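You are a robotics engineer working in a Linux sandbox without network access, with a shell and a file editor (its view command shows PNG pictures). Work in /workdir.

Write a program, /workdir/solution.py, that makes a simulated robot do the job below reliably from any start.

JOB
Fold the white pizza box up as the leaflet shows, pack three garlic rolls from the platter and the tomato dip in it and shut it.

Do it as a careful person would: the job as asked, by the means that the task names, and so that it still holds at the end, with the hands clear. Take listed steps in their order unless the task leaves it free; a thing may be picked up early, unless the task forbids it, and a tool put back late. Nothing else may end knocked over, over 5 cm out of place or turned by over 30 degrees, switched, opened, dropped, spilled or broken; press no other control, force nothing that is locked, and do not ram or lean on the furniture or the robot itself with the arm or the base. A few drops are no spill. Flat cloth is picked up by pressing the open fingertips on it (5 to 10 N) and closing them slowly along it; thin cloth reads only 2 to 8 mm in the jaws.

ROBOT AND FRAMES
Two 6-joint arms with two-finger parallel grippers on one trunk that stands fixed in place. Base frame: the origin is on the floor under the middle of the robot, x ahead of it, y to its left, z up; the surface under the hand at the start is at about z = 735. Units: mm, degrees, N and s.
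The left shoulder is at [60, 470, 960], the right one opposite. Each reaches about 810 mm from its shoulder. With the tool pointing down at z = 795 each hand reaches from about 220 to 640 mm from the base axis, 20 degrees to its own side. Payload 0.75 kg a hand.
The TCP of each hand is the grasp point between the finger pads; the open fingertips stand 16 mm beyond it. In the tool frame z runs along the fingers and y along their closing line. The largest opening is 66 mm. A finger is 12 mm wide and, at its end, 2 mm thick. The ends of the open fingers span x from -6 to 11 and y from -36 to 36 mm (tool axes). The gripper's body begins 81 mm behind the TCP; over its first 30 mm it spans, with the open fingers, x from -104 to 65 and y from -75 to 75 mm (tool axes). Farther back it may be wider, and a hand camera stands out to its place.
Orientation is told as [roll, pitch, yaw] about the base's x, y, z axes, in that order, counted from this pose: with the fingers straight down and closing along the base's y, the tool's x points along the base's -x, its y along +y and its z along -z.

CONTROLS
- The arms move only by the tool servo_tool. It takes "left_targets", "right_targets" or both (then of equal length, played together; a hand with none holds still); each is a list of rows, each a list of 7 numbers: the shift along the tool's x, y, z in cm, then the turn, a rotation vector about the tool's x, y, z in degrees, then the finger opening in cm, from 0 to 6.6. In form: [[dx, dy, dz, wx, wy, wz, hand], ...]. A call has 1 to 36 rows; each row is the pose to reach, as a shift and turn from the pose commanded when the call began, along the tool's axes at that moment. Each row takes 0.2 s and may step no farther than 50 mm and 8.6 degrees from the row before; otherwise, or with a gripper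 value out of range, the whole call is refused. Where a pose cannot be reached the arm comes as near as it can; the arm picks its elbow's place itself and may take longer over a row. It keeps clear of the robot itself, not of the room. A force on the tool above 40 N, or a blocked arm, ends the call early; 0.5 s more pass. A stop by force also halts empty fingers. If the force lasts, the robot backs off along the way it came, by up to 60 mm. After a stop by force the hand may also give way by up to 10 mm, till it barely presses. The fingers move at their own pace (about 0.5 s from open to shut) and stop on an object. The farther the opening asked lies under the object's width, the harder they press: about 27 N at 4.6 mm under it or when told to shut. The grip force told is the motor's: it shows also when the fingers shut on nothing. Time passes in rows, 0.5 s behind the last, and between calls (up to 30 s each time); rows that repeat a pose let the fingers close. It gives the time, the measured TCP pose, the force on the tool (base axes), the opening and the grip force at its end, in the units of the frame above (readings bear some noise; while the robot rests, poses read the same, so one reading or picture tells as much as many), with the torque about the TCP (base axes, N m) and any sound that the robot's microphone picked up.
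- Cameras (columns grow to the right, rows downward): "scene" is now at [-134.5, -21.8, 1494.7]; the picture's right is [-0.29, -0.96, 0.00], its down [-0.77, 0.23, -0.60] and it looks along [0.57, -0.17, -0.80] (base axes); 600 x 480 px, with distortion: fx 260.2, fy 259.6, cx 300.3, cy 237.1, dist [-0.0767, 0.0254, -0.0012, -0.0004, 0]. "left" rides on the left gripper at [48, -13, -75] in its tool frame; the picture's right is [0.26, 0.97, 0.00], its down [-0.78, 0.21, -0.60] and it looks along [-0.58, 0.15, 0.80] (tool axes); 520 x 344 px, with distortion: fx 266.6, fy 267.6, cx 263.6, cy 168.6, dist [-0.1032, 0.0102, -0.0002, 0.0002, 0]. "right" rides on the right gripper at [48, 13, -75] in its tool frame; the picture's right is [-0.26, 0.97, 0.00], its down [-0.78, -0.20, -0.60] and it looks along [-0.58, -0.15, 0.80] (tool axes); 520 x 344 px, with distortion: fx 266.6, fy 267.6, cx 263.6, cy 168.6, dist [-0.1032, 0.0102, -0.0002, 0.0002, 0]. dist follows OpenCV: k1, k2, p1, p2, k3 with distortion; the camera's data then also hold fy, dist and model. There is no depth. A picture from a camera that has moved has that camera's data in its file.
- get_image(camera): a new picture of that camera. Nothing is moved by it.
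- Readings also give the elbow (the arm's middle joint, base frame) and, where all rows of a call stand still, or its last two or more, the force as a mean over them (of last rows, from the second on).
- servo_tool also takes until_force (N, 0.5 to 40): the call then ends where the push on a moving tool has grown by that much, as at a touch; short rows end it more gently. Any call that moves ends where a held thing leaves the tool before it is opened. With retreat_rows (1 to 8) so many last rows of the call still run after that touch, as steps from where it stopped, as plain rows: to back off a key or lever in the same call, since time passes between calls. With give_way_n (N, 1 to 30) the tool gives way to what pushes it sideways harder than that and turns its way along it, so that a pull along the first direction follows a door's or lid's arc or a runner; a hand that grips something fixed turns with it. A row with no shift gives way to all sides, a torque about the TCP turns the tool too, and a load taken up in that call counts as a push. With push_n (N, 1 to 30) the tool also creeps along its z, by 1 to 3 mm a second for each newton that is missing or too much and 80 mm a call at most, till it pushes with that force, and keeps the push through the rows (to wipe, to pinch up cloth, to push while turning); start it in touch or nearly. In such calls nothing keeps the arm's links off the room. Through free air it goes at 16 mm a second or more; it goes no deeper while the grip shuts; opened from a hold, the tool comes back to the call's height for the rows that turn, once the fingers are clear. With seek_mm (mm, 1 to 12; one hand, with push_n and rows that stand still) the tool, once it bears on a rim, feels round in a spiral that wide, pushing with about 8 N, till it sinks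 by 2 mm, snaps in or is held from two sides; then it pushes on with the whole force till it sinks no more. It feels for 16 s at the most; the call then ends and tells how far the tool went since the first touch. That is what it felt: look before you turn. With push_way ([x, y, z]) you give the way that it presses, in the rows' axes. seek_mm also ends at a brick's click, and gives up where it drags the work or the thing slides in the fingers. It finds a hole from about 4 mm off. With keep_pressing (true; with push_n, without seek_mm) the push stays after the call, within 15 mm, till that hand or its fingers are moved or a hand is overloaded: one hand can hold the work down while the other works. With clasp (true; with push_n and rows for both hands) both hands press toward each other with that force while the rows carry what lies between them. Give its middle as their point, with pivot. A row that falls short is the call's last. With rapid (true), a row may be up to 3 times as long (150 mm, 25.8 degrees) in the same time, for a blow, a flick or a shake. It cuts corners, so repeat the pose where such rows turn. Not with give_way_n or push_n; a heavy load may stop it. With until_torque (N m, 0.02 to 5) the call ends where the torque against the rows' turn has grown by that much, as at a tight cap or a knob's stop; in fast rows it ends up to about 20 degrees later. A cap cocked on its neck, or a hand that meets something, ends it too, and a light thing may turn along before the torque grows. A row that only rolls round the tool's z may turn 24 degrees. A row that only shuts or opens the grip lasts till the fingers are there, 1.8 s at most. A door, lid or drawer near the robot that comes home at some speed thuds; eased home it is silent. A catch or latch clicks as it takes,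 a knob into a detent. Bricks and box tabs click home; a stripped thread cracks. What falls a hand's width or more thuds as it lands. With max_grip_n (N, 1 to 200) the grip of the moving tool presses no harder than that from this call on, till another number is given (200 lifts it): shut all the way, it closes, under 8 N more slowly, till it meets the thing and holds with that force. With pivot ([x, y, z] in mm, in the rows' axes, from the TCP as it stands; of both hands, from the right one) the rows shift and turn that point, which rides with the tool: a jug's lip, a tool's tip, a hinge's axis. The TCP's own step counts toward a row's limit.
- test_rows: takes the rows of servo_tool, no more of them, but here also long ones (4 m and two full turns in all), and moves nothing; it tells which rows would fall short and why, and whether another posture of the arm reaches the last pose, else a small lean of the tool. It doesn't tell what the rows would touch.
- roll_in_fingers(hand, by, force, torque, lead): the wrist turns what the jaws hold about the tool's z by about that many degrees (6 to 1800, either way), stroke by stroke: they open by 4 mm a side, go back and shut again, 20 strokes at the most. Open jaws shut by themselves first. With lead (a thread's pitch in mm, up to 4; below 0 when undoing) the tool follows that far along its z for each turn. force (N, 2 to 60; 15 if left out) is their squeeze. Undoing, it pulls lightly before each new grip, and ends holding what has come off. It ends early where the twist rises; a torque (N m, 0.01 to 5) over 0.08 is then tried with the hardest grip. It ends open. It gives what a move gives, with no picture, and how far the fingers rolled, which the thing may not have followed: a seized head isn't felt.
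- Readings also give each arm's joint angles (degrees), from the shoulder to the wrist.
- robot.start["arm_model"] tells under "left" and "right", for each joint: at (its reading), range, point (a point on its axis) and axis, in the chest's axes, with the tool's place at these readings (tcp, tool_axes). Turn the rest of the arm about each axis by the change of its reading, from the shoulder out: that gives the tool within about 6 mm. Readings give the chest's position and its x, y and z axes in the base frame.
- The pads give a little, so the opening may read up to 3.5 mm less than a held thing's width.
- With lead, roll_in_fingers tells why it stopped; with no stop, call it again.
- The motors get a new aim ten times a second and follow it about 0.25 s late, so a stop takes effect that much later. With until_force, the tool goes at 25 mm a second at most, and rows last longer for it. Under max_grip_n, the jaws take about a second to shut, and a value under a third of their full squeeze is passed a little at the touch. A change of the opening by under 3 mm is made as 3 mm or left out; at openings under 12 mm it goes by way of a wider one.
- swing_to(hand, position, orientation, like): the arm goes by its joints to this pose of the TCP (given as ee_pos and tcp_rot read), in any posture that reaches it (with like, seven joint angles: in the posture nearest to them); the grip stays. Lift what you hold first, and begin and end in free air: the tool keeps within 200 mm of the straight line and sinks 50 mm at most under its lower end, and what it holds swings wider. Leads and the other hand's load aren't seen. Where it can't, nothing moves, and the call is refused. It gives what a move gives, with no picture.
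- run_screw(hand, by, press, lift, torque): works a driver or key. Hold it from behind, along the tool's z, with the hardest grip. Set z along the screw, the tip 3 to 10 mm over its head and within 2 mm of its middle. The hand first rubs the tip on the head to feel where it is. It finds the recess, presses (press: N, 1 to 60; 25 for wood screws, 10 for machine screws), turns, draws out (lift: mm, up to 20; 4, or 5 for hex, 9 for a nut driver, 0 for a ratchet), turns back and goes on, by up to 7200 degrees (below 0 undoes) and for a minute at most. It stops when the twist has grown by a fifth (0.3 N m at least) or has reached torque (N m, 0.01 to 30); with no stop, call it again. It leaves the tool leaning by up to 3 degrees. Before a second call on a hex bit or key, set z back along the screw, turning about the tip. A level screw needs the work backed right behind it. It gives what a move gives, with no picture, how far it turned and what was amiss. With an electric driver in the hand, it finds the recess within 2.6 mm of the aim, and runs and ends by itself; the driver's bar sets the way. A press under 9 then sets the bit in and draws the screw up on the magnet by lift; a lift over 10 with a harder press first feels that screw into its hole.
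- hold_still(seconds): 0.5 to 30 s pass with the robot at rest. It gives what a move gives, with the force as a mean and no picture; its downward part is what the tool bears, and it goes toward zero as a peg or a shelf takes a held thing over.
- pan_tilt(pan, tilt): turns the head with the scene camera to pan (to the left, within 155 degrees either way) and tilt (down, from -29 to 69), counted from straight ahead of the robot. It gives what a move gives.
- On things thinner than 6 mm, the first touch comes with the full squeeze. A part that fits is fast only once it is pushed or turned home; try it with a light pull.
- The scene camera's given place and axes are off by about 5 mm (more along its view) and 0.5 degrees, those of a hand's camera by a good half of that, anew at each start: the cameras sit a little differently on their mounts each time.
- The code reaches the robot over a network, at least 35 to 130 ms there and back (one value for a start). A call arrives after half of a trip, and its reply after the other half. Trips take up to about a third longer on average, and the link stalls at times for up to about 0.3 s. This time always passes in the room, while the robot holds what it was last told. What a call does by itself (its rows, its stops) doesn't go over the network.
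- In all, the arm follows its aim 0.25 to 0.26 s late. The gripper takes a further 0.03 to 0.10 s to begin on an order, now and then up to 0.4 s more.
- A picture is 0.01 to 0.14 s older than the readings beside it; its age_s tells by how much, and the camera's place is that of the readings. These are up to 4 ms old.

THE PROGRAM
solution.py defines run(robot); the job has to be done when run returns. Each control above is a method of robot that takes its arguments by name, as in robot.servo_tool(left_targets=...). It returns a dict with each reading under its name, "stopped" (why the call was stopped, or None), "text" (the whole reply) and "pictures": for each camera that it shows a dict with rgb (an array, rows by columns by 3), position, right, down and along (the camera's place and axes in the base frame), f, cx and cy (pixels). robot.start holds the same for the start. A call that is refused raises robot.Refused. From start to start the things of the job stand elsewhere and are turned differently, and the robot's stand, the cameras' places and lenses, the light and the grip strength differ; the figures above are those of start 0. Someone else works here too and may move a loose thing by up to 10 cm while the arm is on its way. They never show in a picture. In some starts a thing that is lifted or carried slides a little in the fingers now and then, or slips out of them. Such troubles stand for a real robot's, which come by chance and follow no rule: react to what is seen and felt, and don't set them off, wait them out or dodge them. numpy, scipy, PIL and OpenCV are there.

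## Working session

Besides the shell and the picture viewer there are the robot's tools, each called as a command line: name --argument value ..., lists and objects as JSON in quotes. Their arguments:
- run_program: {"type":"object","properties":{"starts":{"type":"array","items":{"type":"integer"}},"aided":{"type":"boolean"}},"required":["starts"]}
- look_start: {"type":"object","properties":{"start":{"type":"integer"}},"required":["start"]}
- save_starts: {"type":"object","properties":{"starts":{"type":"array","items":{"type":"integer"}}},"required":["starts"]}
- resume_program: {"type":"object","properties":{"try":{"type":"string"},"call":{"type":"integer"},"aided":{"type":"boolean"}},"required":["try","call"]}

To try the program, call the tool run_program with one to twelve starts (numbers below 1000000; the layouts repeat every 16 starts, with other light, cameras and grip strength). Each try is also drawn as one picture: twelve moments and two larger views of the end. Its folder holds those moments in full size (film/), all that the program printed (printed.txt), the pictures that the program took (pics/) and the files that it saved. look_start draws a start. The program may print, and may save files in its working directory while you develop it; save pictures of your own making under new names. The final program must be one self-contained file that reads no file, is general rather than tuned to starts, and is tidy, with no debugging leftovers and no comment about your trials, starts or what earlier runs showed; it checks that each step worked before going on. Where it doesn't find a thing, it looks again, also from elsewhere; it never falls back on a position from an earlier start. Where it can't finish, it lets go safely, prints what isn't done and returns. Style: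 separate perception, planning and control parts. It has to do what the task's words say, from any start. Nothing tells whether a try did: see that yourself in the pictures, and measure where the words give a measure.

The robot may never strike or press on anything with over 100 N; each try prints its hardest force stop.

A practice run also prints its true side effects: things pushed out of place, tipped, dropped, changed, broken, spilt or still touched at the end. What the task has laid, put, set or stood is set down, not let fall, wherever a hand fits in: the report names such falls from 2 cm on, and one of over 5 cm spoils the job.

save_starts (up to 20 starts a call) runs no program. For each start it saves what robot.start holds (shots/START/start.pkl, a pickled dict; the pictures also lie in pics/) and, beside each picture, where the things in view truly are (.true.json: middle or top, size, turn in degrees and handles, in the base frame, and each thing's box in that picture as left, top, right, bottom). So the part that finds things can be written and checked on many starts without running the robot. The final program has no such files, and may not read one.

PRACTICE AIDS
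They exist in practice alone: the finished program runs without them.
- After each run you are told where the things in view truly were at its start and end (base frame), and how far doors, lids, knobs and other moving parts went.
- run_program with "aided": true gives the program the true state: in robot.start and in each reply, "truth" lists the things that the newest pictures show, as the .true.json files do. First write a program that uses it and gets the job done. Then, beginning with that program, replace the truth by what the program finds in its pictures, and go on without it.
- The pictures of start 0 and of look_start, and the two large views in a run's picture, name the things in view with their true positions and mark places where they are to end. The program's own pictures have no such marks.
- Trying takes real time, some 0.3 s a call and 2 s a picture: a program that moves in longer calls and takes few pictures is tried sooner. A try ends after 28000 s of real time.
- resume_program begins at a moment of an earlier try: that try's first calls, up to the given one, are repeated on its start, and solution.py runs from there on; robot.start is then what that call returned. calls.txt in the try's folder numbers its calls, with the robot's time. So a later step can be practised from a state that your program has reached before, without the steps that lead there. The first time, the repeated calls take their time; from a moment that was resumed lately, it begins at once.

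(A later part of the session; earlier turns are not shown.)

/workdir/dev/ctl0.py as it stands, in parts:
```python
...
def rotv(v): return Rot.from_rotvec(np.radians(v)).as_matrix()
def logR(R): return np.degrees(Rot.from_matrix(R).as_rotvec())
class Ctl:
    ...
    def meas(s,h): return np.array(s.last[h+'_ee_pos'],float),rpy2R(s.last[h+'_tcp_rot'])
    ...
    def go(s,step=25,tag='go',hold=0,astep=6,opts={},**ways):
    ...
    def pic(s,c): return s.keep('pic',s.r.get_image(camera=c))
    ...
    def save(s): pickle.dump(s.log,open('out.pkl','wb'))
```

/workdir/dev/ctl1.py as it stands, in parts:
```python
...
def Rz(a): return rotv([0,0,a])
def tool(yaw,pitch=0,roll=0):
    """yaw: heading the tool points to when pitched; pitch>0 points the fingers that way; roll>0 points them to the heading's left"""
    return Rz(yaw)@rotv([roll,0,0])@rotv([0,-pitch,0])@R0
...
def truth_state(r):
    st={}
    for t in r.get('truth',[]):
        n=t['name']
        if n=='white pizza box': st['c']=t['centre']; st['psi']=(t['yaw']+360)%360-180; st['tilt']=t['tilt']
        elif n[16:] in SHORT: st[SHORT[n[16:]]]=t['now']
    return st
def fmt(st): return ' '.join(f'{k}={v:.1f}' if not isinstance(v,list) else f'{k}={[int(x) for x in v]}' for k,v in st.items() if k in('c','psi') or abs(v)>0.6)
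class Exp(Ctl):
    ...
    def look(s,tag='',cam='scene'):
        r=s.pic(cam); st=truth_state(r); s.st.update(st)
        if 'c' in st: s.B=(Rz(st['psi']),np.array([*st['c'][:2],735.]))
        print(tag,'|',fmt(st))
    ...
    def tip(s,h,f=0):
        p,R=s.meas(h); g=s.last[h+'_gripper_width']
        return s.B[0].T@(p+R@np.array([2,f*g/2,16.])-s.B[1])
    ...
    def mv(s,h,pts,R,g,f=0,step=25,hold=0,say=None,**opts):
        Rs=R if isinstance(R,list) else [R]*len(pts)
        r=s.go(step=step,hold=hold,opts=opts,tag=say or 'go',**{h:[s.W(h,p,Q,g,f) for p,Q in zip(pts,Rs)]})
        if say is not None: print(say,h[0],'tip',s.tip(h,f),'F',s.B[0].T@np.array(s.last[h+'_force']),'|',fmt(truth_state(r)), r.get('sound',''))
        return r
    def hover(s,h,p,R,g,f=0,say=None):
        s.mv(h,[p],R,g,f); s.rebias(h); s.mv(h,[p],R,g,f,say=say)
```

run_program --starts '[3]' --aided true

```text
start 3: the program ran to its end; ended at 60 s after 28 calls; force stops 0; side effects: none; picture: runs/016_start3/film.png
truly, at the start (base frame, mm): white pizza box middle [389.0, 80.0, 736.0], turned -159.0 degrees; garlic roll middle [288.0, -295.0, 760.0], turned 174.0 degrees; white pizza box inside top [390.0, 78.0, 738.0], turned -159.0 degrees; garlic roll middle [447.0, -312.0, 760.0], turned -106.0 degrees; garlic roll middle [368.0, -303.0, 760.0], turned -146.0 degrees; tomato dip middle [527.0, -320.0, 760.0], turned -96.0 degrees; white pizza box right back ear middle [326.0, -59.0, 736.0], turned to 0.0 degrees (shut 90.0, open 0.0); white pizza box right side middle [288.0, 41.0, 736.0], turned to -0.0 degrees (shut 90.0, open 0.0); white pizza box back wall middle [428.0, -22.0, 736.0], turned to -0.0 degrees (shut 90.0, open 0.0); white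 pizza box right lid wing middle [374.0, -156.0, 736.0], turned to 0.0 degrees (shut 90.0, open 0.0); white pizza box right front ear middle [250.0, 142.0, 736.0], turned to -0.0 degrees (shut 90.0, open 0.0); white pizza box lid middle [464.0, -118.0, 736.0], turned to 0.0 degrees (shut 90.0, open 0.0); white pizza box front wall middle [351.0, 181.0, 736.0], turned to -0.0 degrees (shut 90.0, open 0.0); white pizza box wall top middle [341.0, 209.0, 736.0], turned to -0.0 degrees (shut 90.0, open 0.0); white pizza box left back ear middle [528.0, 17.0, 736.0], turned to 0.0 degrees (shut 90.0, open 0.0); white pizza box left side middle [491.0, 118.0, 736.0], turned to -0.0 degrees (shut 90.0, open 0.0)
truly, at the end (base frame, mm): white pizza box middle [395.0, 82.0, 737.0], turned -158.0 degrees; garlic roll middle [288.0, -295.0, 760.0], turned 174.0 degrees; white pizza box inside top [396.0, 80.0, 738.0], turned -158.0 degrees; garlic roll middle [447.0, -312.0, 760.0], turned -106.0 degrees; garlic roll middle [368.0, -303.0, 760.0], turned -146.0 degrees; tomato dip middle [527.0, -320.0, 760.0], turned -96.0 degrees; white pizza box right front ear middle [256.0, 140.0, 747.0], turned to 20.1 degrees (shut 90.0, open 0.0); white pizza box right side middle [295.0, 42.0, 737.0], turned to -0.0 degrees (shut 90.0, open 0.0); white pizza box front wall middle [355.0, 183.0, 737.0], turned to 0.1 degrees (shut 90.0, open 0.0); white pizza box wall top middle [344.0, 210.0, 737.0], turned to -0.0 degrees (shut 90.0, open 0.0); white pizza box inner wall middle [333.0, 238.0, 737.0], turned to -0.0 degrees (shut 90.0, open 0.0); white pizza box right back ear middle [335.0, -58.0, 737.0], turned to 0.0 degrees (shut 90.0, open 0.0); white pizza box left front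 ear middle [455.0, 222.0, 739.0], turned to 0.0 degrees (shut 90.0, open 0.0); white pizza box back wall middle [436.0, -19.0, 737.0], turned to -0.0 degrees (shut 90.0, open 0.0); white pizza box left side middle [496.0, 122.0, 739.0], turned to 4.3 degrees (shut 90.0, open 0.0); white pizza box left back ear middle [536.0, 22.0, 739.0], turned to 0.0 degrees (shut 90.0, open 0.0)
truly, parts that move: white pizza box right back ear turns from 90 (shut) to 0 (open) degrees: 0 at the start, 0 to 0 on the way, 0 at the end; white pizza box right side turns from 90 (shut) to 0 (open) degrees: -0 at the start, -0.1 to -0 on the way, -0 at the end; white pizza box back wall turns from 90 (shut) to 0 (open) degrees: -0 at the start, -0.1 to 0.1 on the way, -0 at the end; white pizza box right lid wing turns from 90 (shut) to 0 (open) degrees: 0 at the start, 0 to 0 on the way, 0 at the end; white pizza box right front ear turns from 90 (shut) to 0 (open) degrees: -0 at the start, -0 to 46.7 on the way, 20.1 at the end; white pizza box lid turns from 90 (shut) to 0 (open) degrees: 0 at the start, 0 to 0 on the way, 0 at the end; white pizza box front wall turns from 90 (shut) to 0 (open) degrees: -0 at the start, -0 to 0.1 on the way, 0.1 at the end; white pizza box wall top turns from 90 (shut) to 0 (open) degrees: -0 at the start, -0 to -0 on the way, -0 at the end
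start | c=[389, 80, 736] psi=21.0
down [137.7  28.5   1.5] [72.4 28.4] F 30.0 65.4 0.0 =21.0
shut [137.5  24.2   1.8] [79.5 24.3] F 28.0 58.1 12.5 =20.0
8 [137.2  23.    9.8] [79.7 23.2] F 28.0 57.7 15.6 =20.0 Sf=9.1
16 [136.   21.6  17.9] [81.4 21.4] F 28.0 56.1 15.6 =20.0 Sf=18.1
22 [122.6  18.6  18. ] [85.7 18.4] F 23.0 39.3 0.1 =19.0 Sf=4.3
open [145.9  19.3  27.9] [85.3 18.3] F 23.0 64.7 0.0 =19.0 Sf=4.3
 | c=[395, 78, 737] psi=20.0 Sf=4.3
down [-102.6  138.9    2.3] [-102.2   73.2] F 20.0 65.9 0.1 =21.0 Sf=4.3
shut [-102.8  138.7    2.3] [-102.5   74.2] F 19.0 64.7 5.5 =20.0 Sf=4.3
10 [-103.8  131.    10.9] [-103.6   74.8] F 19.0 56.3 9.5 =20.0 Efn=6.5 Sf=4.3
20 [-104.2  128.9   20. ] [-104.3   74.5] F 19.0 56.1 9.9 =20.0 Efn=16.1 Sf=4.3
30 [-104.5  125.5   29.1] [-104.8   74.6] F 18.0 55.9 8.4 =21.0 Efn=26.5 Sf=4.3
40 [-104.9  120.6   37.5] [-105.2   74.7] F 19.0 55.9 8.0 =21.0 Efn=36.8 Sf=4.3
50 [-105.2  114.6   44.4] [-105.3   75.1] F 17.0 55.7 8.2 =22.0 Efn=46.7 Sf=4.3
open [-104.9  119.1   51. ] [-105.    73.4] F 6.0 65.0 0.1 =22.0 Efn=20.4 Sf=4.3
 | c=[395, 82, 737] psi=22.0 Efn=20.1 Sf=4.3
```

```bash
cd /workdir && ls -la . dev runs | head -100
```

```text
.:
total 48
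drwxr-xr-x  8 agent agent 4096 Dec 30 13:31 .
drwxr-xr-x 22 root  root  4096 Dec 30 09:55 ..
drwxr-xr-x  2 agent agent 4096 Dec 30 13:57 dev
-rw-r--r--  1 agent agent  115 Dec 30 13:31 mk.sh
drwxr-xr-x  2 agent agent 4096 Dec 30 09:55 pics
drwxr-xr-x 17 agent agent 4096 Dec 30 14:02 runs
drwxr-xr-x 18 agent agent 4096 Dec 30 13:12 shots
-rw-r--r--  1 agent agent 6722 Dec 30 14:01 solution.py
drwxr-xr-x  3 agent agent 4096 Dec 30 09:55 start0
drwxr-xr-x  2 agent agent 4096 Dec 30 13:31 tmp

dev:
total 60
drwxr-xr-x 2 agent agent 4096 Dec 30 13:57 .
drwxr-xr-x 8 agent agent 4096 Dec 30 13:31 ..
-rw-r--r-- 1 agent agent 1032 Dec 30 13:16 base.py
-rw-r--r-- 1 agent agent 2629 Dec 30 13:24 ctl0.py
-rw-r--r-- 1 agent agent 2720 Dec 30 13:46 ctl1.py
-rw-r--r-- 1 agent agent 2049 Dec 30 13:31 dry.py
-rw-r--r-- 1 agent agent 1546 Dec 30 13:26 e1.py
-rw-r--r-- 1 agent agent  895 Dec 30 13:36 e2.py
-rw-r--r-- 1 agent agent 1373 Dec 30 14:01 e3.py
-rw-r--r-- 1 agent agent 1263 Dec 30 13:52 e4.py
-rw-r--r-- 1 agent agent 1403 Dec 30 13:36 fitk.py
-rw-r--r-- 1 agent agent 1283 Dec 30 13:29 g1.py
-rw-r--r-- 1 agent agent 1343 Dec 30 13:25 kin.py
-rw-r--r-- 1 agent agent 1039 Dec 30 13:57 mont.py
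-rw-r--r-- 1 agent agent 1227 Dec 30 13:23 rect.py

runs:
total 68
drwxr-xr-x 17 agent agent 4096 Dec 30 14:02 .
drwxr-xr-x  8 agent agent 4096 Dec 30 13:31 ..
drwxr-xr-x  4 agent agent 4096 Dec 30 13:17 002_start0
drwxr-xr-x  4 agent agent 4096 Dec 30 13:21 003_start0
drwxr-xr-x  4 agent agent 4096 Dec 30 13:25 004_start0
drwxr-xr-x  4 agent agent 4096 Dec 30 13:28 005_start0
drwxr-xr-x  4 agent agent 4096 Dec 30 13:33 006_start3
drwxr-xr-x  4 agent agent 4096 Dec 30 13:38 007_start3
drwxr-xr-x  4 agent agent 4096 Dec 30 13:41 008_start3
drwxr-xr-x  4 agent agent 4096 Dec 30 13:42 009_start3
drwxr-xr-x  4 agent agent 4096 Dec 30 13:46 010_start3
drwxr-xr-x  4 agent agent 4096 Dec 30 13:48 011_start3
drwxr-xr-x  4 agent agent 4096 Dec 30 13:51 012_start3
drwxr-xr-x  4 agent agent 4096 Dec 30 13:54 013_start3
drwxr-xr-x  4 agent agent 4096 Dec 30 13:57 014_start3
drwxr-xr-x  4 agent agent 4096 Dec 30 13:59 015_start3
drwxr-xr-x  4 agent agent 4096 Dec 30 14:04 016_start3
```

```bash
cd /workdir && cat dev/ctl0.py dev/ctl1.py dev/e3.py mk.sh dev/dry.py
```

```text
import numpy as np, pickle, cv2
from scipy.spatial.transform import Rotation as Rot
np.set_printoptions(precision=1,suppress=True,linewidth=200)
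R0 = np.diag([-1.0, 1.0, -1.0])
def rpy2R(r): return Rot.from_euler('xyz', r, degrees=True).as_matrix() @ R0
def R2rpy(R): return Rot.from_matrix(R @ R0).as_euler('xyz', degrees=True)
def rotv(v): return Rot.from_rotvec(np.radians(v)).as_matrix()
def logR(R): return np.degrees(Rot.from_matrix(R).as_rotvec())
class Ctl:
    def __init__(s, robot):
        s.r=robot; s.last=robot.start; s.log=[]
        s.cmd={h:(np.array(s.last[h+'_ee_pos'],float),rpy2R(s.last[h+'_tcp_rot']),s.last[h+'_gripper_width']) for h in('left','right')}
    def keep(s,tag,r):
        s.log.append((tag,{h:s.cmd[h] for h in s.cmd},r))
        if 'left_ee_pos' in r: s.last=r
        return r
    def meas(s,h): return np.array(s.last[h+'_ee_pos'],float),rpy2R(s.last[h+'_tcp_rot'])
    def swing(s,h,p,R):
        r=s.r.swing_to(hand=h,position=list(map(float,p)),orientation=list(map(float,R2rpy(R))))
        s.cmd[h]=(np.array(p,float),R,s.cmd[h][2]); return s.keep('swing',r)
    def rows(s,h,path):
        p0,Rc,_=s.cmd[h]
        return [[*(Rc.T@(p-p0)/10),*logR(Rc.T@R),g/10] for p,R,g in path]
    def interp(s,h,way,step,astep=6):
        p0,Ra,g0=s.cmd[h]; out=[]
        for w in way:
            p,R,g=w[0],w[1],w[2]
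            p=p0 if p is None else np.array(p,float); R=Ra if R is None else R; g=g0 if g is None else g
            rv=logR(Ra.T@R); n=max(1,int(np.ceil(max(np.linalg.norm(p-p0)/step,np.linalg.norm(rv)/astep)-1e-6)))
            for i in range(1,n+1): out.append((p0+(p-p0)*i/n,Ra@rotv(rv*i/n),g))
            p0,Ra,g0=p,R,g
        return out
    def go(s,step=25,tag='go',hold=0,astep=6,opts={},**ways):
        paths={h:s.interp(h,w,step,astep) for h,w in ways.items()}
        n=max(len(p) for p in paths.values())+hold
        for h in paths: paths[h]+= [paths[h][-1]]*(n-len(paths[h]))
        for i in range(0,n,36):
            kw={h+'_targets':[[float(x) for x in r] for r in s.rows(h,p[i:i+36])] for h,p in paths.items()}
            r=s.r.servo_tool(**kw,**opts)
            for h,p in paths.items(): s.cmd[h]=p[i:i+36][-1]
            s.keep(tag,r)
            if r['stopped']:
                print('STOPPED',tag,r['stopped']); break
        return r
    def pic(s,c): return s.keep('pic',s.r.get_image(camera=c))
    def show(s,h,tag=''):
        p,R=s.meas(h); c=s.cmd[h]
        print(tag,h,'cmd',c[0],'err',p-c[0],'rot',logR(R@c[1].T),'F',np.array(s.last[h+'_force']),'w',s.last[h+'_gripper_width'])
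    def save(s): pickle.dump(s.log,open('out.pkl','wb'))
def unit(v): v=np.array(v,float); return v/np.linalg.norm(v)
def Rz(a): return rotv([0,0,a])
def tool(yaw,pitch=0,roll=0):
    """yaw: heading the tool points to when pitched; pitch>0 points the fingers that way; roll>0 points them to the heading's left"""
    return Rz(yaw)@rotv([roll,0,0])@rotv([0,-pitch,0])@R0
def lean(yaw,lx,ly):
    """vertical tool with given yaw, then leaned so that fingers point toward (lx,ly) degrees"""
    return rotv([ly,-lx,0])@Rz(yaw)@R0
SHORT={'right side':'Sn','left side':'Sf','right front ear':'Efn','left front ear':'Eff','right back ear':'Ebn','left back ear':'Ebf','front wall':'F','wall top':'T','inner wall':'I','back wall':'B','lid':'L','right lid wing':'Wn','left lid wing':'Wf','lid flap':'P'}
def truth_state(r):
    st={}
    for t in r.get('truth',[]):
        n=t['name']
        if n=='white pizza box': st['c']=t['centre']; st['psi']=(t['yaw']+360)%360-180; st['tilt']=t['tilt']
        elif n[16:] in SHORT: st[SHORT[n[16:]]]=t['now']
    return st
def fmt(st): return ' '.join(f'{k}={v:.1f}' if not isinstance(v,list) else f'{k}={[int(x) for x in v]}' for k,v in st.items() if k in('c','psi') or abs(v)>0.6)
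class Exp(Ctl):
    def __init__(s,robot):
        super().__init__(robot); s.bias={h:np.zeros(3) for h in s.cmd}; s.st={}
    def look(s,tag='',cam='scene'):
        r=s.pic(cam); st=truth_state(r); s.st.update(st)
        if 'c' in st: s.B=(Rz(st['psi']),np.array([*st['c'][:2],735.]))
        print(tag,'|',fmt(st))
    def keep(s,tag,r):
        super().keep(tag,r)
        for l in r['text'].split('\n'):
            if 'out of reach' in l: print('   !!',l[:5],l[55:150])
        if r.get('stopped') and 'measured one' in r['stopped']:
            for h in s.cmd:
                if h+' hand' in r['stopped']: s.cmd[h]=(*s.meas(h),s.cmd[h][2])
        return r
    def W(s,h,p,R,g,f=0):
        """waypoint from fingertip f (-1,0,1) at p (box frame)"""
        Rw=s.B[0]@R; off=np.array([2,f*g/2,16.])
        return (s.B[0]@np.array(p,float)+s.B[1]-Rw@off-s.bias[h],Rw,g)
    def tip(s,h,f=0):
        p,R=s.meas(h); g=s.last[h+'_gripper_width']
        return s.B[0].T@(p+R@np.array([2,f*g/2,16.])-s.B[1])
    def rebias(s,h): s.bias[h]=s.meas(h)[0]-s.cmd[h][0]
    def mv(s,h,pts,R,g,f=0,step=25,hold=0,say=None,**opts):
        Rs=R if isinstance(R,list) else [R]*len(pts)
        r=s.go(step=step,hold=hold,opts=opts,tag=say or 'go',**{h:[s.W(h,p,Q,g,f) for p,Q in zip(pts,Rs)]})
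        if say is not None: print(say,h[0],'tip',s.tip(h,f),'F',s.B[0].T@np.array(s.last[h+'_force']),'|',fmt(truth_state(r)), r.get('sound',''))
        return r
    def hover(s,h,p,R,g,f=0,say=None):
        s.mv(h,[p],R,g,f); s.rebias(h); s.mv(h,[p],R,g,f,say=say)
def run(robot):
    c=Exp(robot)
    c.go(left=[(c.meas('left')[0]+[0,200,20],None,None)]); c.look('start')
    def rep(tag,r): print(tag,c.tip('left',1),c.tip('left',-1)[[0,1]],'F',(c.B[0].T@r['left_force'])[2].round(),r['left_gripper_width'],r['left_grip_force'],fmt(truth_state(r)).split('psi')[1])
    def pinch(p,yaw,axis,P,N,angs,gmin):
        RL=tool(yaw,0,-3); p=np.array(p,float)
        c.mv('left',[p+[0,0,50]],RL,66,1)
        c.hover('left',p+[0,0,15],RL,66,1)
        c.mv('left',[p+[0,0,0]],RL,66,1,step=5)
        def push(way,hold=0,**k):
            Rc=c.cmd['left'][1]
            return c.go(left=way,hold=hold,astep=1.0,opts=dict(push_n=P,push_way=[float(x) for x in Rc.T@[0,0,-1]],**k))
        rep('down',push([(None,None,66)],hold=5))
        r=c.go(left=[(None,None,gmin)],hold=6,opts=dict(max_grip_n=N)); rep('shut',r)
        g=r['left_gripper_width']; p0,Ra,_=c.cmd['left']; off=np.array([2,-g/2,16]); piv=p0+Ra@off
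        for a in angs:
            R=rotv(c.B[0]@np.array(axis)*a)@Ra
            r=push([(piv-R@off,R,gmin)]); rep(a,r)
            if r['left_grip_force']<2: break
        r=c.go(left=[(None,None,66)],hold=2); rep('open',r)
        c.go(left=[(c.cmd['left'][0]+[0,0,70],None,66)]); c.look()
    pinch([139,30,0],-90,[0,-1,0],28,15,(8,16,22,28,34,40),40)
    pinch([-105,141,0],0,[1,0,0],18,8,(10,20,30,40,50),40)
    c.save()
cat dev/ctl0.py dev/ctl1.py dev/$1.py > solution.py; echo "print('.'*3000)" >/dev/null; python3 dev/dry.py ${2:-3}
import sys,json,runpy; sys.path.insert(0,'dev')
from ctl0 import *; from kin import Kin
class Fake:
    class Refused(Exception): pass
    def __init__(s,n):
        s.start=pickle.load(open(f'shots/{n}/start.pkl','rb'))
        s.tr=json.load(open(f'shots/{n}/pics/000_scene.true.json'))['things']; s.start['truth']=s.tr
        s.K={h:Kin(s.start['arm_model'][h]) for h in('left','right')}; s.q={h:s.K[h].at.copy() for h in s.K}
        s.c={h:[np.array(s.start[h+'_ee_pos']),rpy2R(s.start[h+'_tcp_rot']),66] for h in s.K}; s.n=0
    def rep(s):
        r=dict(s.start); r['pictures']={}
        for h in s.K:
            r[h+'_ee_pos']=list(s.c[h][0]); r[h+'_tcp_rot']=list(R2rpy(s.c[h][1])); r[h+'_gripper_width']=s.c[h][2]; r[h+'_joint angles']=list(np.insert(s.q[h],2,0))
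        return r
    def servo_tool(s,left_targets=None,right_targets=None,**k):
        s.n+=1
        for h,rows in (('left',left_targets),('right',right_targets)):
            if not rows: continue
            p0,Ra,_=s.c[h]; worst=0; w=999
            for r in rows:
                p=p0+Ra@np.array(r[:3])*10; R=Ra@rotv(r[3:6]); s.q[h],e=s.K[h].ik(p,R,s.q[h]); worst=max(worst,e); w=min(w,abs(s.q[h][4]))
            s.c[h]=[p,R,rows[-1][6]*10]
            if worst>1 or w<8 or s.q[h][2]<22: print('  !! call',s.n,h,'ik err %.0f'%worst,'q',s.q[h],file=sys.stderr)
        return s.rep()
    def swing_to(s,hand,position,orientation,**k):
        s.c[hand][:2]=np.array(position),rpy2R(orientation); s.q[hand],e=s.K[hand].ik(*s.c[hand][:2],s.q[hand])
        if e>1: print('  !! swing',hand,e,file=sys.stderr)
        return s.rep()
    def get_image(s,camera): return dict(stopped=None,text='',truth=s.tr,pictures={camera:s.start['pictures'][camera]})
    def hold_still(s,seconds): return s.rep()
    def pan_tilt(s,**k): return s.rep()
if __name__=='__main__':
    import os,io,contextlib
    f=Fake(int(sys.argv[1])); g=runpy.run_path('solution.py'); os.chdir('tmp')
    with contextlib.redirect_stdout(io.StringIO()): g['run'](f)
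    print('dry ok',f.n,'calls')
```

View /workdir/start0/pics/000_scene.png

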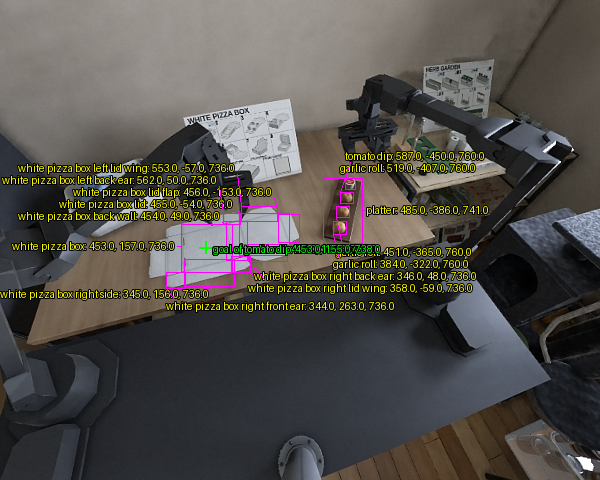

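```bash
cd /workdir && cat runs/016_start3/printed.txt | head -60; ls runs/016_start3 runs/016_start3/film; cat dev/rect.py dev/base.py dev/kin.py dev/mont.py; python3 -c "
import json
d=json.load(open('shots/3/pics/000_scene.true.json'))
for t in d['things']: print(t)
"; nproc; free -g
```

```text
start | c=[389, 80, 736] psi=21.0
down [137.7  28.5   1.5] [72.4 28.4] F 30.0 65.4 0.0 =21.0
shut [137.5  24.2   1.8] [79.5 24.3] F 28.0 58.1 12.5 =20.0
8 [137.2  23.    9.8] [79.7 23.2] F 28.0 57.7 15.6 =20.0 Sf=9.1
16 [136.   21.6  17.9] [81.4 21.4] F 28.0 56.1 15.6 =20.0 Sf=18.1
22 [122.6  18.6  18. ] [85.7 18.4] F 23.0 39.3 0.1 =19.0 Sf=4.3
open [145.9  19.3  27.9] [85.3 18.3] F 23.0 64.7 0.0 =19.0 Sf=4.3
 | c=[395, 78, 737] psi=20.0 Sf=4.3
down [-102.6  138.9    2.3] [-102.2   73.2] F 20.0 65.9 0.1 =21.0 Sf=4.3
shut [-102.8  138.7    2.3] [-102.5   74.2] F 19.0 64.7 5.5 =20.0 Sf=4.3
10 [-103.8  131.    10.9] [-103.6   74.8] F 19.0 56.3 9.5 =20.0 Efn=6.5 Sf=4.3
20 [-104.2  128.9   20. ] [-104.3   74.5] F 19.0 56.1 9.9 =20.0 Efn=16.1 Sf=4.3
30 [-104.5  125.5   29.1] [-104.8   74.6] F 18.0 55.9 8.4 =21.0 Efn=26.5 Sf=4.3
40 [-104.9  120.6   37.5] [-105.2   74.7] F 19.0 55.9 8.0 =21.0 Efn=36.8 Sf=4.3
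50 [-105.2  114.6   44.4] [-105.3   75.1] F 17.0 55.7 8.2 =22.0 Efn=46.7 Sf=4.3
open [-104.9  119.1   51. ] [-105.    73.4] F 6.0 65.0 0.1 =22.0 Efn=20.4 Sf=4.3
 | c=[395, 82, 737] psi=22.0 Efn=20.1 Sf=4.3
runs/016_start3:
calls.txt
film
film.png
out.pkl
pics
printed.txt
solution.py

runs/016_start3/film:
00_0s.png
01_2s.png
02_9s.png
03_17s.png
04_25s.png
05_27s.png
06_43s.png
07_49s.png
08_54s.png
09_59s.png
10_60s.png
11_60s.png
import sys; sys.path.insert(0,'dev')
from base import *
from PIL import Image
def boxT(c,yaw):
    a=np.radians(yaw); R=np.array([[np.cos(a),-np.sin(a),0],[np.sin(a),np.cos(a),0],[0,0,1]]); return R,np.array(c,float)
def rect(p,R,c,s=2.0,xr=(-170,170),yr=(-230,370)):
    ys=np.arange(yr[0],yr[1],1/s); xs=np.arange(xr[0],xr[1],1/s)
    Y,X=np.meshgrid(ys,xs)
    P=np.c_[X.ravel(),Y.ravel(),np.zeros(X.size)]@R.T+c
    uv=proj(p,P).astype(np.float32).reshape(*X.shape,2)
    q=(P-p['position'])@camR(p); bad=((q[:,0]**2+q[:,1]**2)/q[:,2]**2>2.2).reshape(X.shape)|(q[:,2]<0).reshape(X.shape)
    uv[bad]=-10
    return cv2.remap(p['rgb'],uv[...,0],uv[...,1],cv2.INTER_CUBIC)
if __name__=='__main__':
    a=pickle.load(open('runs/002_start0/out.pkl','rb')); b=pickle.load(open('runs/003_start0/out.pkl','rb'))
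    R,c=boxT([453,157,738],-179.3)
    ims=[rect(a[-1]['pictures']['scene'],R,c,1.3),rect(a[4]['pictures']['left'],R,c,1.3),rect(b[-2]['pictures']['right'],R,c,1.3),rect(b[-1]['pictures']['right'],R,c,1.3)]
    Image.fromarray(np.vstack([np.hstack(ims[:2]),np.hstack(ims[2:])])).save('tmp/a.jpg',quality=90)
    print(b[-1].keys()); print(b[-1]['truth'] if not isinstance(b[-1]['truth'],list) else b[-1]['truth'][:3])
import numpy as np, cv2, pickle
from scipy.spatial.transform import Rotation as Rot
R0 = np.diag([-1.0, 1.0, -1.0])
def rpy2R(r): return Rot.from_euler('xyz', r, degrees=True).as_matrix() @ R0
def R2rpy(R): return Rot.from_matrix(R @ R0).as_euler('xyz', degrees=True)
def camK(p): return np.array([[p['f'],0,p['cx']],[0,p['fy'],p['cy']],[0,0,1.]])
def camR(p): return np.array([p['right'],p['down'],p['along']],float).T
def rays(p, uv):
    n = cv2.undistortPoints(np.asarray(uv,float).reshape(-1,1,2), camK(p), np.asarray(p['dist'],float)).reshape(-1,2)
    return np.c_[n,np.ones(len(n))] @ camR(p).T
def backproj(p, uv, z):
    d = rays(p, uv); o=np.asarray(p['position'],float)
    return o + d*((z-o[2])/d[:,2])[:,None]
def proj(p, X):
    q=(np.asarray(X,float).reshape(-1,3)-p['position'])@camR(p)
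    x=q[:,0]/q[:,2]; y=q[:,1]/q[:,2]; k1,k2,p1,p2,k3=p['dist']; r2=x*x+y*y
    g=1+k1*r2+k2*r2*r2+k3*r2**3
    xd=x*g+2*p1*x*y+p2*(r2+2*x*x); yd=y*g+p1*(r2+2*y*y)+2*p2*x*y
    return np.c_[p['f']*xd+p['cx'],p['fy']*yd+p['cy']]
import numpy as np
from scipy.spatial.transform import Rotation as Rot
class Kin:
    J=[0,1,3,4,5,6]
    def __init__(s,m,chest=(0,0,960)):
        s.at=np.array(m['at'])[s.J]; s.rng=np.array(m['range'])[s.J]
        s.pt=np.array(m['point'])[s.J]+chest; a=np.array(m['axis'])[s.J]; s.ax=a/np.linalg.norm(a,axis=1)[:,None]
        s.p=np.array(m['tcp'])+chest; s.R=Rot.from_matrix(np.array(m['tool_axes']).T).as_matrix()
    def fk(s,q,full=False):
        R=np.eye(3); t=np.zeros(3); P=[];A=[]
        Rs=Rot.from_rotvec(s.ax*np.radians(q-s.at)[:,None]).as_matrix()
        for i in range(6):
            P.append(R@s.pt[i]+t); A.append(R@s.ax[i])
            t=t+R@(s.pt[i]-Rs[i]@s.pt[i]); R=R@Rs[i]
        p=R@s.p+t
        if full: return p,R@s.R,np.array(P),np.array(A)
        return p,R@s.R
    def jac(s,q):
        p,R,P,A=s.fk(q,True)
        return p,R,np.r_[np.cross(A,p-P).T,A.T]
    def ik(s,p,R,q0,it=60):
        q=np.array(q0,float); W=np.array([1,1,1,200,200,200.])
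        for i in range(it):
            pc,Rc,J=s.jac(q); e=np.r_[p-pc,Rot.from_matrix(R@Rc.T).as_rotvec()]*W
            if np.linalg.norm(e)<0.05: break
            J=J*W[:,None]; dq=np.linalg.solve(J.T@J+25*np.eye(6),J.T@e); dq*=min(1,0.4/np.abs(dq).max())
            q=np.clip(q+np.degrees(dq),s.rng[:,0],s.rng[:,1])
        return q,np.linalg.norm(e)
import sys,glob,numpy as np
from PIL import Image
# mont.py run cam [crop x0,y0,x1,y1] [scale] [cols] [slice]
d=sorted(glob.glob('runs/'+sys.argv[1]+'*'))[-1]; cam=sys.argv[2]
crop=eval(sys.argv[3]) if len(sys.argv)>3 else None; s=float(sys.argv[4]) if len(sys.argv)>4 else 1; n=int(sys.argv[5]) if len(sys.argv)>5 else 3
f=sorted(glob.glob(d+'/film/*.png')) if cam=='film' else sorted(glob.glob(d+f'/pics/*_{cam}.png'))
if len(sys.argv)>6: f=eval('f['+sys.argv[6]+']') if ':' in sys.argv[6] else [f[i] for i in eval(sys.argv[6]+',')]
ims=[]
for x in f:
    im=Image.open(x).convert('RGB')
    if 'left' in x or 'right' in x: im=im.rotate(180)
    if crop: im=im.crop(crop)
    im=im.resize((int(im.width*s),int(im.height*s)),Image.LANCZOS); a=np.array(im); a=(255*(a/255)**0.75).astype(np.uint8)
    import cv2; cv2.putText(a,x.split('/')[-1][:-4],(3,12),0,.45,(255,255,0)); ims.append(a)
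while len(ims)%n: ims.append(ims[0]*0)
Image.fromarray(np.vstack([np.hstack(ims[i:i+n]) for i in range(0,len(ims),n)])).save('tmp/a.jpg',quality=88)
{'name': 'white pizza box', 'centre': [389.0, 80.0, 736.0], 'size': [163.0, 163.0, 3.0], 'yaw': -159.0, 'tilt': 0, 'foot_top_z': [735.0, 738.0], 'box': [264, 169, 329, 222]}
{'name': 'garlic roll', 'centre': [288.0, -295.0, 760.0], 'size': [48.0, 47.0, 27.0], 'yaw': 174.0, 'tilt': 0, 'foot_top_z': [747.0, 774.0], 'box': [416, 222, 433, 238]}
{'name': 'white pizza box inside', 'top': [390.0, 78.0, 738.0], 'size': [136.0, 126.0], 'yaw': -159.0}
{'name': 'garlic roll', 'centre': [447.0, -312.0, 760.0], 'size': [48.0, 47.0, 27.0], 'yaw': -106.0, 'tilt': 0, 'foot_top_z': [747.0, 774.0], 'box': [417, 178, 433, 192]}
{'name': 'garlic roll', 'centre': [368.0, -303.0, 760.0], 'size': [48.0, 47.0, 27.0], 'yaw': -146.0, 'tilt': 0, 'foot_top_z': [747.0, 774.0], 'box': [416, 198, 433, 214]}
{'name': 'tomato dip', 'centre': [527.0, -320.0, 760.0], 'size': [45.0, 45.0, 26.0], 'yaw': -96.0, 'tilt': 0, 'foot_top_z': [747.0, 773.0], 'box': [418, 156, 434, 172]}
{'name': 'white pizza box right back ear', 'centre': [326.0, -59.0, 736.0], 'handles': [[338.0, -79.0, 736.0]], 'moves': 'turns', 'axis': [-0.94, -0.35, 0.0], 'pivot': [315.0, -32.0, 736.0], 'now': 0.0, 'shut_open': [90.0, 0.0], 'box': [329, 206, 352, 224]}
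{'name': 'white pizza box right side', 'centre': [288.0, 41.0, 736.0], 'moves': 'turns', 'axis': [-0.35, 0.94, 0.0], 'pivot': [313.0, 51.0, 736.0], 'now': -0.0, 'shut_open': [90.0, 0.0], 'box': [277, 210, 334, 238]}
{'name': 'white pizza box back wall', 'centre': [428.0, -22.0, 736.0], 'moves': 'turns', 'axis': [-0.94, -0.35, 0.0], 'pivot': [418.0, 3.0, 736.0], 'now': -0.0, 'shut_open': [90.0, 0.0], 'box': [317, 165, 347, 210]}
{'name': 'white pizza box right lid wing', 'centre': [374.0, -156.0, 736.0], 'handles': [[363.0, -173.0, 736.0]], 'moves': 'turns', 'axis': [-0.35, 0.94, 0.0], 'pivot': [392.0, -145.0, 736.0], 'now': 0.0, 'shut_open': [90.0, 0.0], 'box': [348, 194, 391, 213]}
{'name': 'white pizza box right front ear', 'centre': [250.0, 142.0, 736.0], 'handles': [[246.0, 165.0, 736.0]], 'moves': 'turns', 'axis': [0.94, 0.35, 0.0], 'pivot': [260.0, 114.0, 736.0], 'now': -0.0, 'shut_open': [90.0, 0.0], 'box': [257, 223, 280, 240]}
{'name': 'white pizza box lid', 'centre': [464.0, -118.0, 736.0], 'moves': 'turns', 'axis': [-0.94, -0.35, 0.0], 'pivot': [437.0, -46.0, 736.0], 'now': 0.0, 'shut_open': [90.0, 0.0], 'box': [330, 161, 393, 205]}
{'name': 'white pizza box front wall', 'centre': [351.0, 181.0, 736.0], 'moves': 'turns', 'axis': [0.94, 0.35, 0.0], 'pivot': [361.0, 156.0, 736.0], 'now': -0.0, 'shut_open': [90.0, 0.0], 'box': [246, 179, 275, 227]}
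{'name': 'white pizza box wall top', 'centre': [341.0, 209.0, 736.0], 'moves': 'turns', 'axis': [0.94, 0.35, 0.0], 'pivot': [342.0, 205.0, 736.0], 'now': -0.0, 'shut_open': [90.0, 0.0], 'box': [245, 183, 257, 227]}
{'name': 'white pizza box left back ear', 'centre': [528.0, 17.0, 736.0], 'handles': [[527.0, -8.0, 736.0]], 'moves': 'turns', 'axis': [-0.94, -0.35, 0.0], 'pivot': [519.0, 45.0, 736.0], 'now': 0.0, 'shut_open': [90.0, 0.0], 'box': [318, 156, 327, 167]}
{'name': 'white pizza box left side', 'centre': [491.0, 118.0, 736.0], 'moves': 'turns', 'axis': [0.35, -0.94, 0.0], 'pivot': [466.0, 108.0, 736.0], 'now': -0.0, 'shut_open': [90.0, 0.0], 'box': [261, 158, 308, 179]}
2
               total        used        free      shared  buff/cache   available
Mem:               3           0           3           0           0           3
Swap:              0           0           0
```

```bash
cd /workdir
cat > dev/e5.py <<'E'
def run(robot):
    c=Exp(robot); h='left'
    c.go(left=[(c.meas('left')[0]+[0,200,20],None,None)]); c.look('start')
    def rep(tag,r):
        st=truth_state(r); c.B=(Rz(st['psi']),np.array([*st['c'][:2],735.]))
        ro=logR(c.B[0].T@c.meas(h)[1]@RL.T)
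        print(tag,'in',c.tip(h,-1),'ro',ro[1].round(),'F',(c.B[0].T@r['left_force']).round(),r['left_gripper_width'],r['left_grip_force'],fmt(st))
    RL=tool(-90,0,-3); p=np.array([139,10,0.]); inward=c.B[0]@[-1,0,0]; axis=c.B[0]@[0,-1,0]
    c.mv(h,[p+[0,0,50]],RL,66,1); c.hover(h,p+[0,0,15],RL,66,1); c.mv(h,[p],RL,66,1,step=5)
    def push(way,P,hold=0,astep=1.5,**k):
        Rc=c.cmd[h][1]
        return c.go(left=way,hold=hold,astep=astep,step=3,opts=dict(push_n=P,push_way=[float(x) for x in Rc.T@[0,0,-1]],**k))
    def roll(da,drag,P,g=None,**k):
        p0,Ra,g0=c.cmd[h]; off=np.array([2,-c.last[h+'_gripper_width']/2,16]); R=rotv(axis*da)@Ra
        n=int(abs(da)/5)+1
        way=[(p0+Ra@off+inward*drag*i/n-rotv(axis*da*i/n)@Ra@off,rotv(axis*da*i/n)@Ra,g0 if g is None else g) for i in range(1,n+1)]
        return push(way,P,**k)
    def grip(g,N):
        return c.go(left=[(None,None,g)],hold=5,opts=dict(max_grip_n=N))
    rep('down',push([(None,None,66)],25,hold=5))
    rep('shut',grip(45,7))
    rep('r3',roll(3,10,25))
    rep('shut',grip(45,14))
    for da,dr in((7,12),(8,8),(8,6),(10,0),(10,0)):
        r=roll(da,dr,25); rep('r',r)
    rep('open',grip(66,14))
    rep('back',roll(-46,-15,12,astep=5))
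    for k in range(3):
        rep('shut',grip(0,12))
        rep('r',roll(22,5,20,astep=3)); rep('r',roll(20,0,20,astep=3))
        g=c.last[h+'_gripper_width']; p0,Ra,_=c.cmd[h]
        rep('open',c.go(left=[(p0+Ra@[0,(66-g)/2*.8,0],None,66)],hold=3))
        rep('back',roll(-42,-5,12,astep=5))
        c.pic('scene')
    c.go(left=[(c.cmd[h][0]+[0,0,100],None,66)]); c.look()
    c.save()
E
sh mk.sh e5
```

```text
dry ok 32 calls
```

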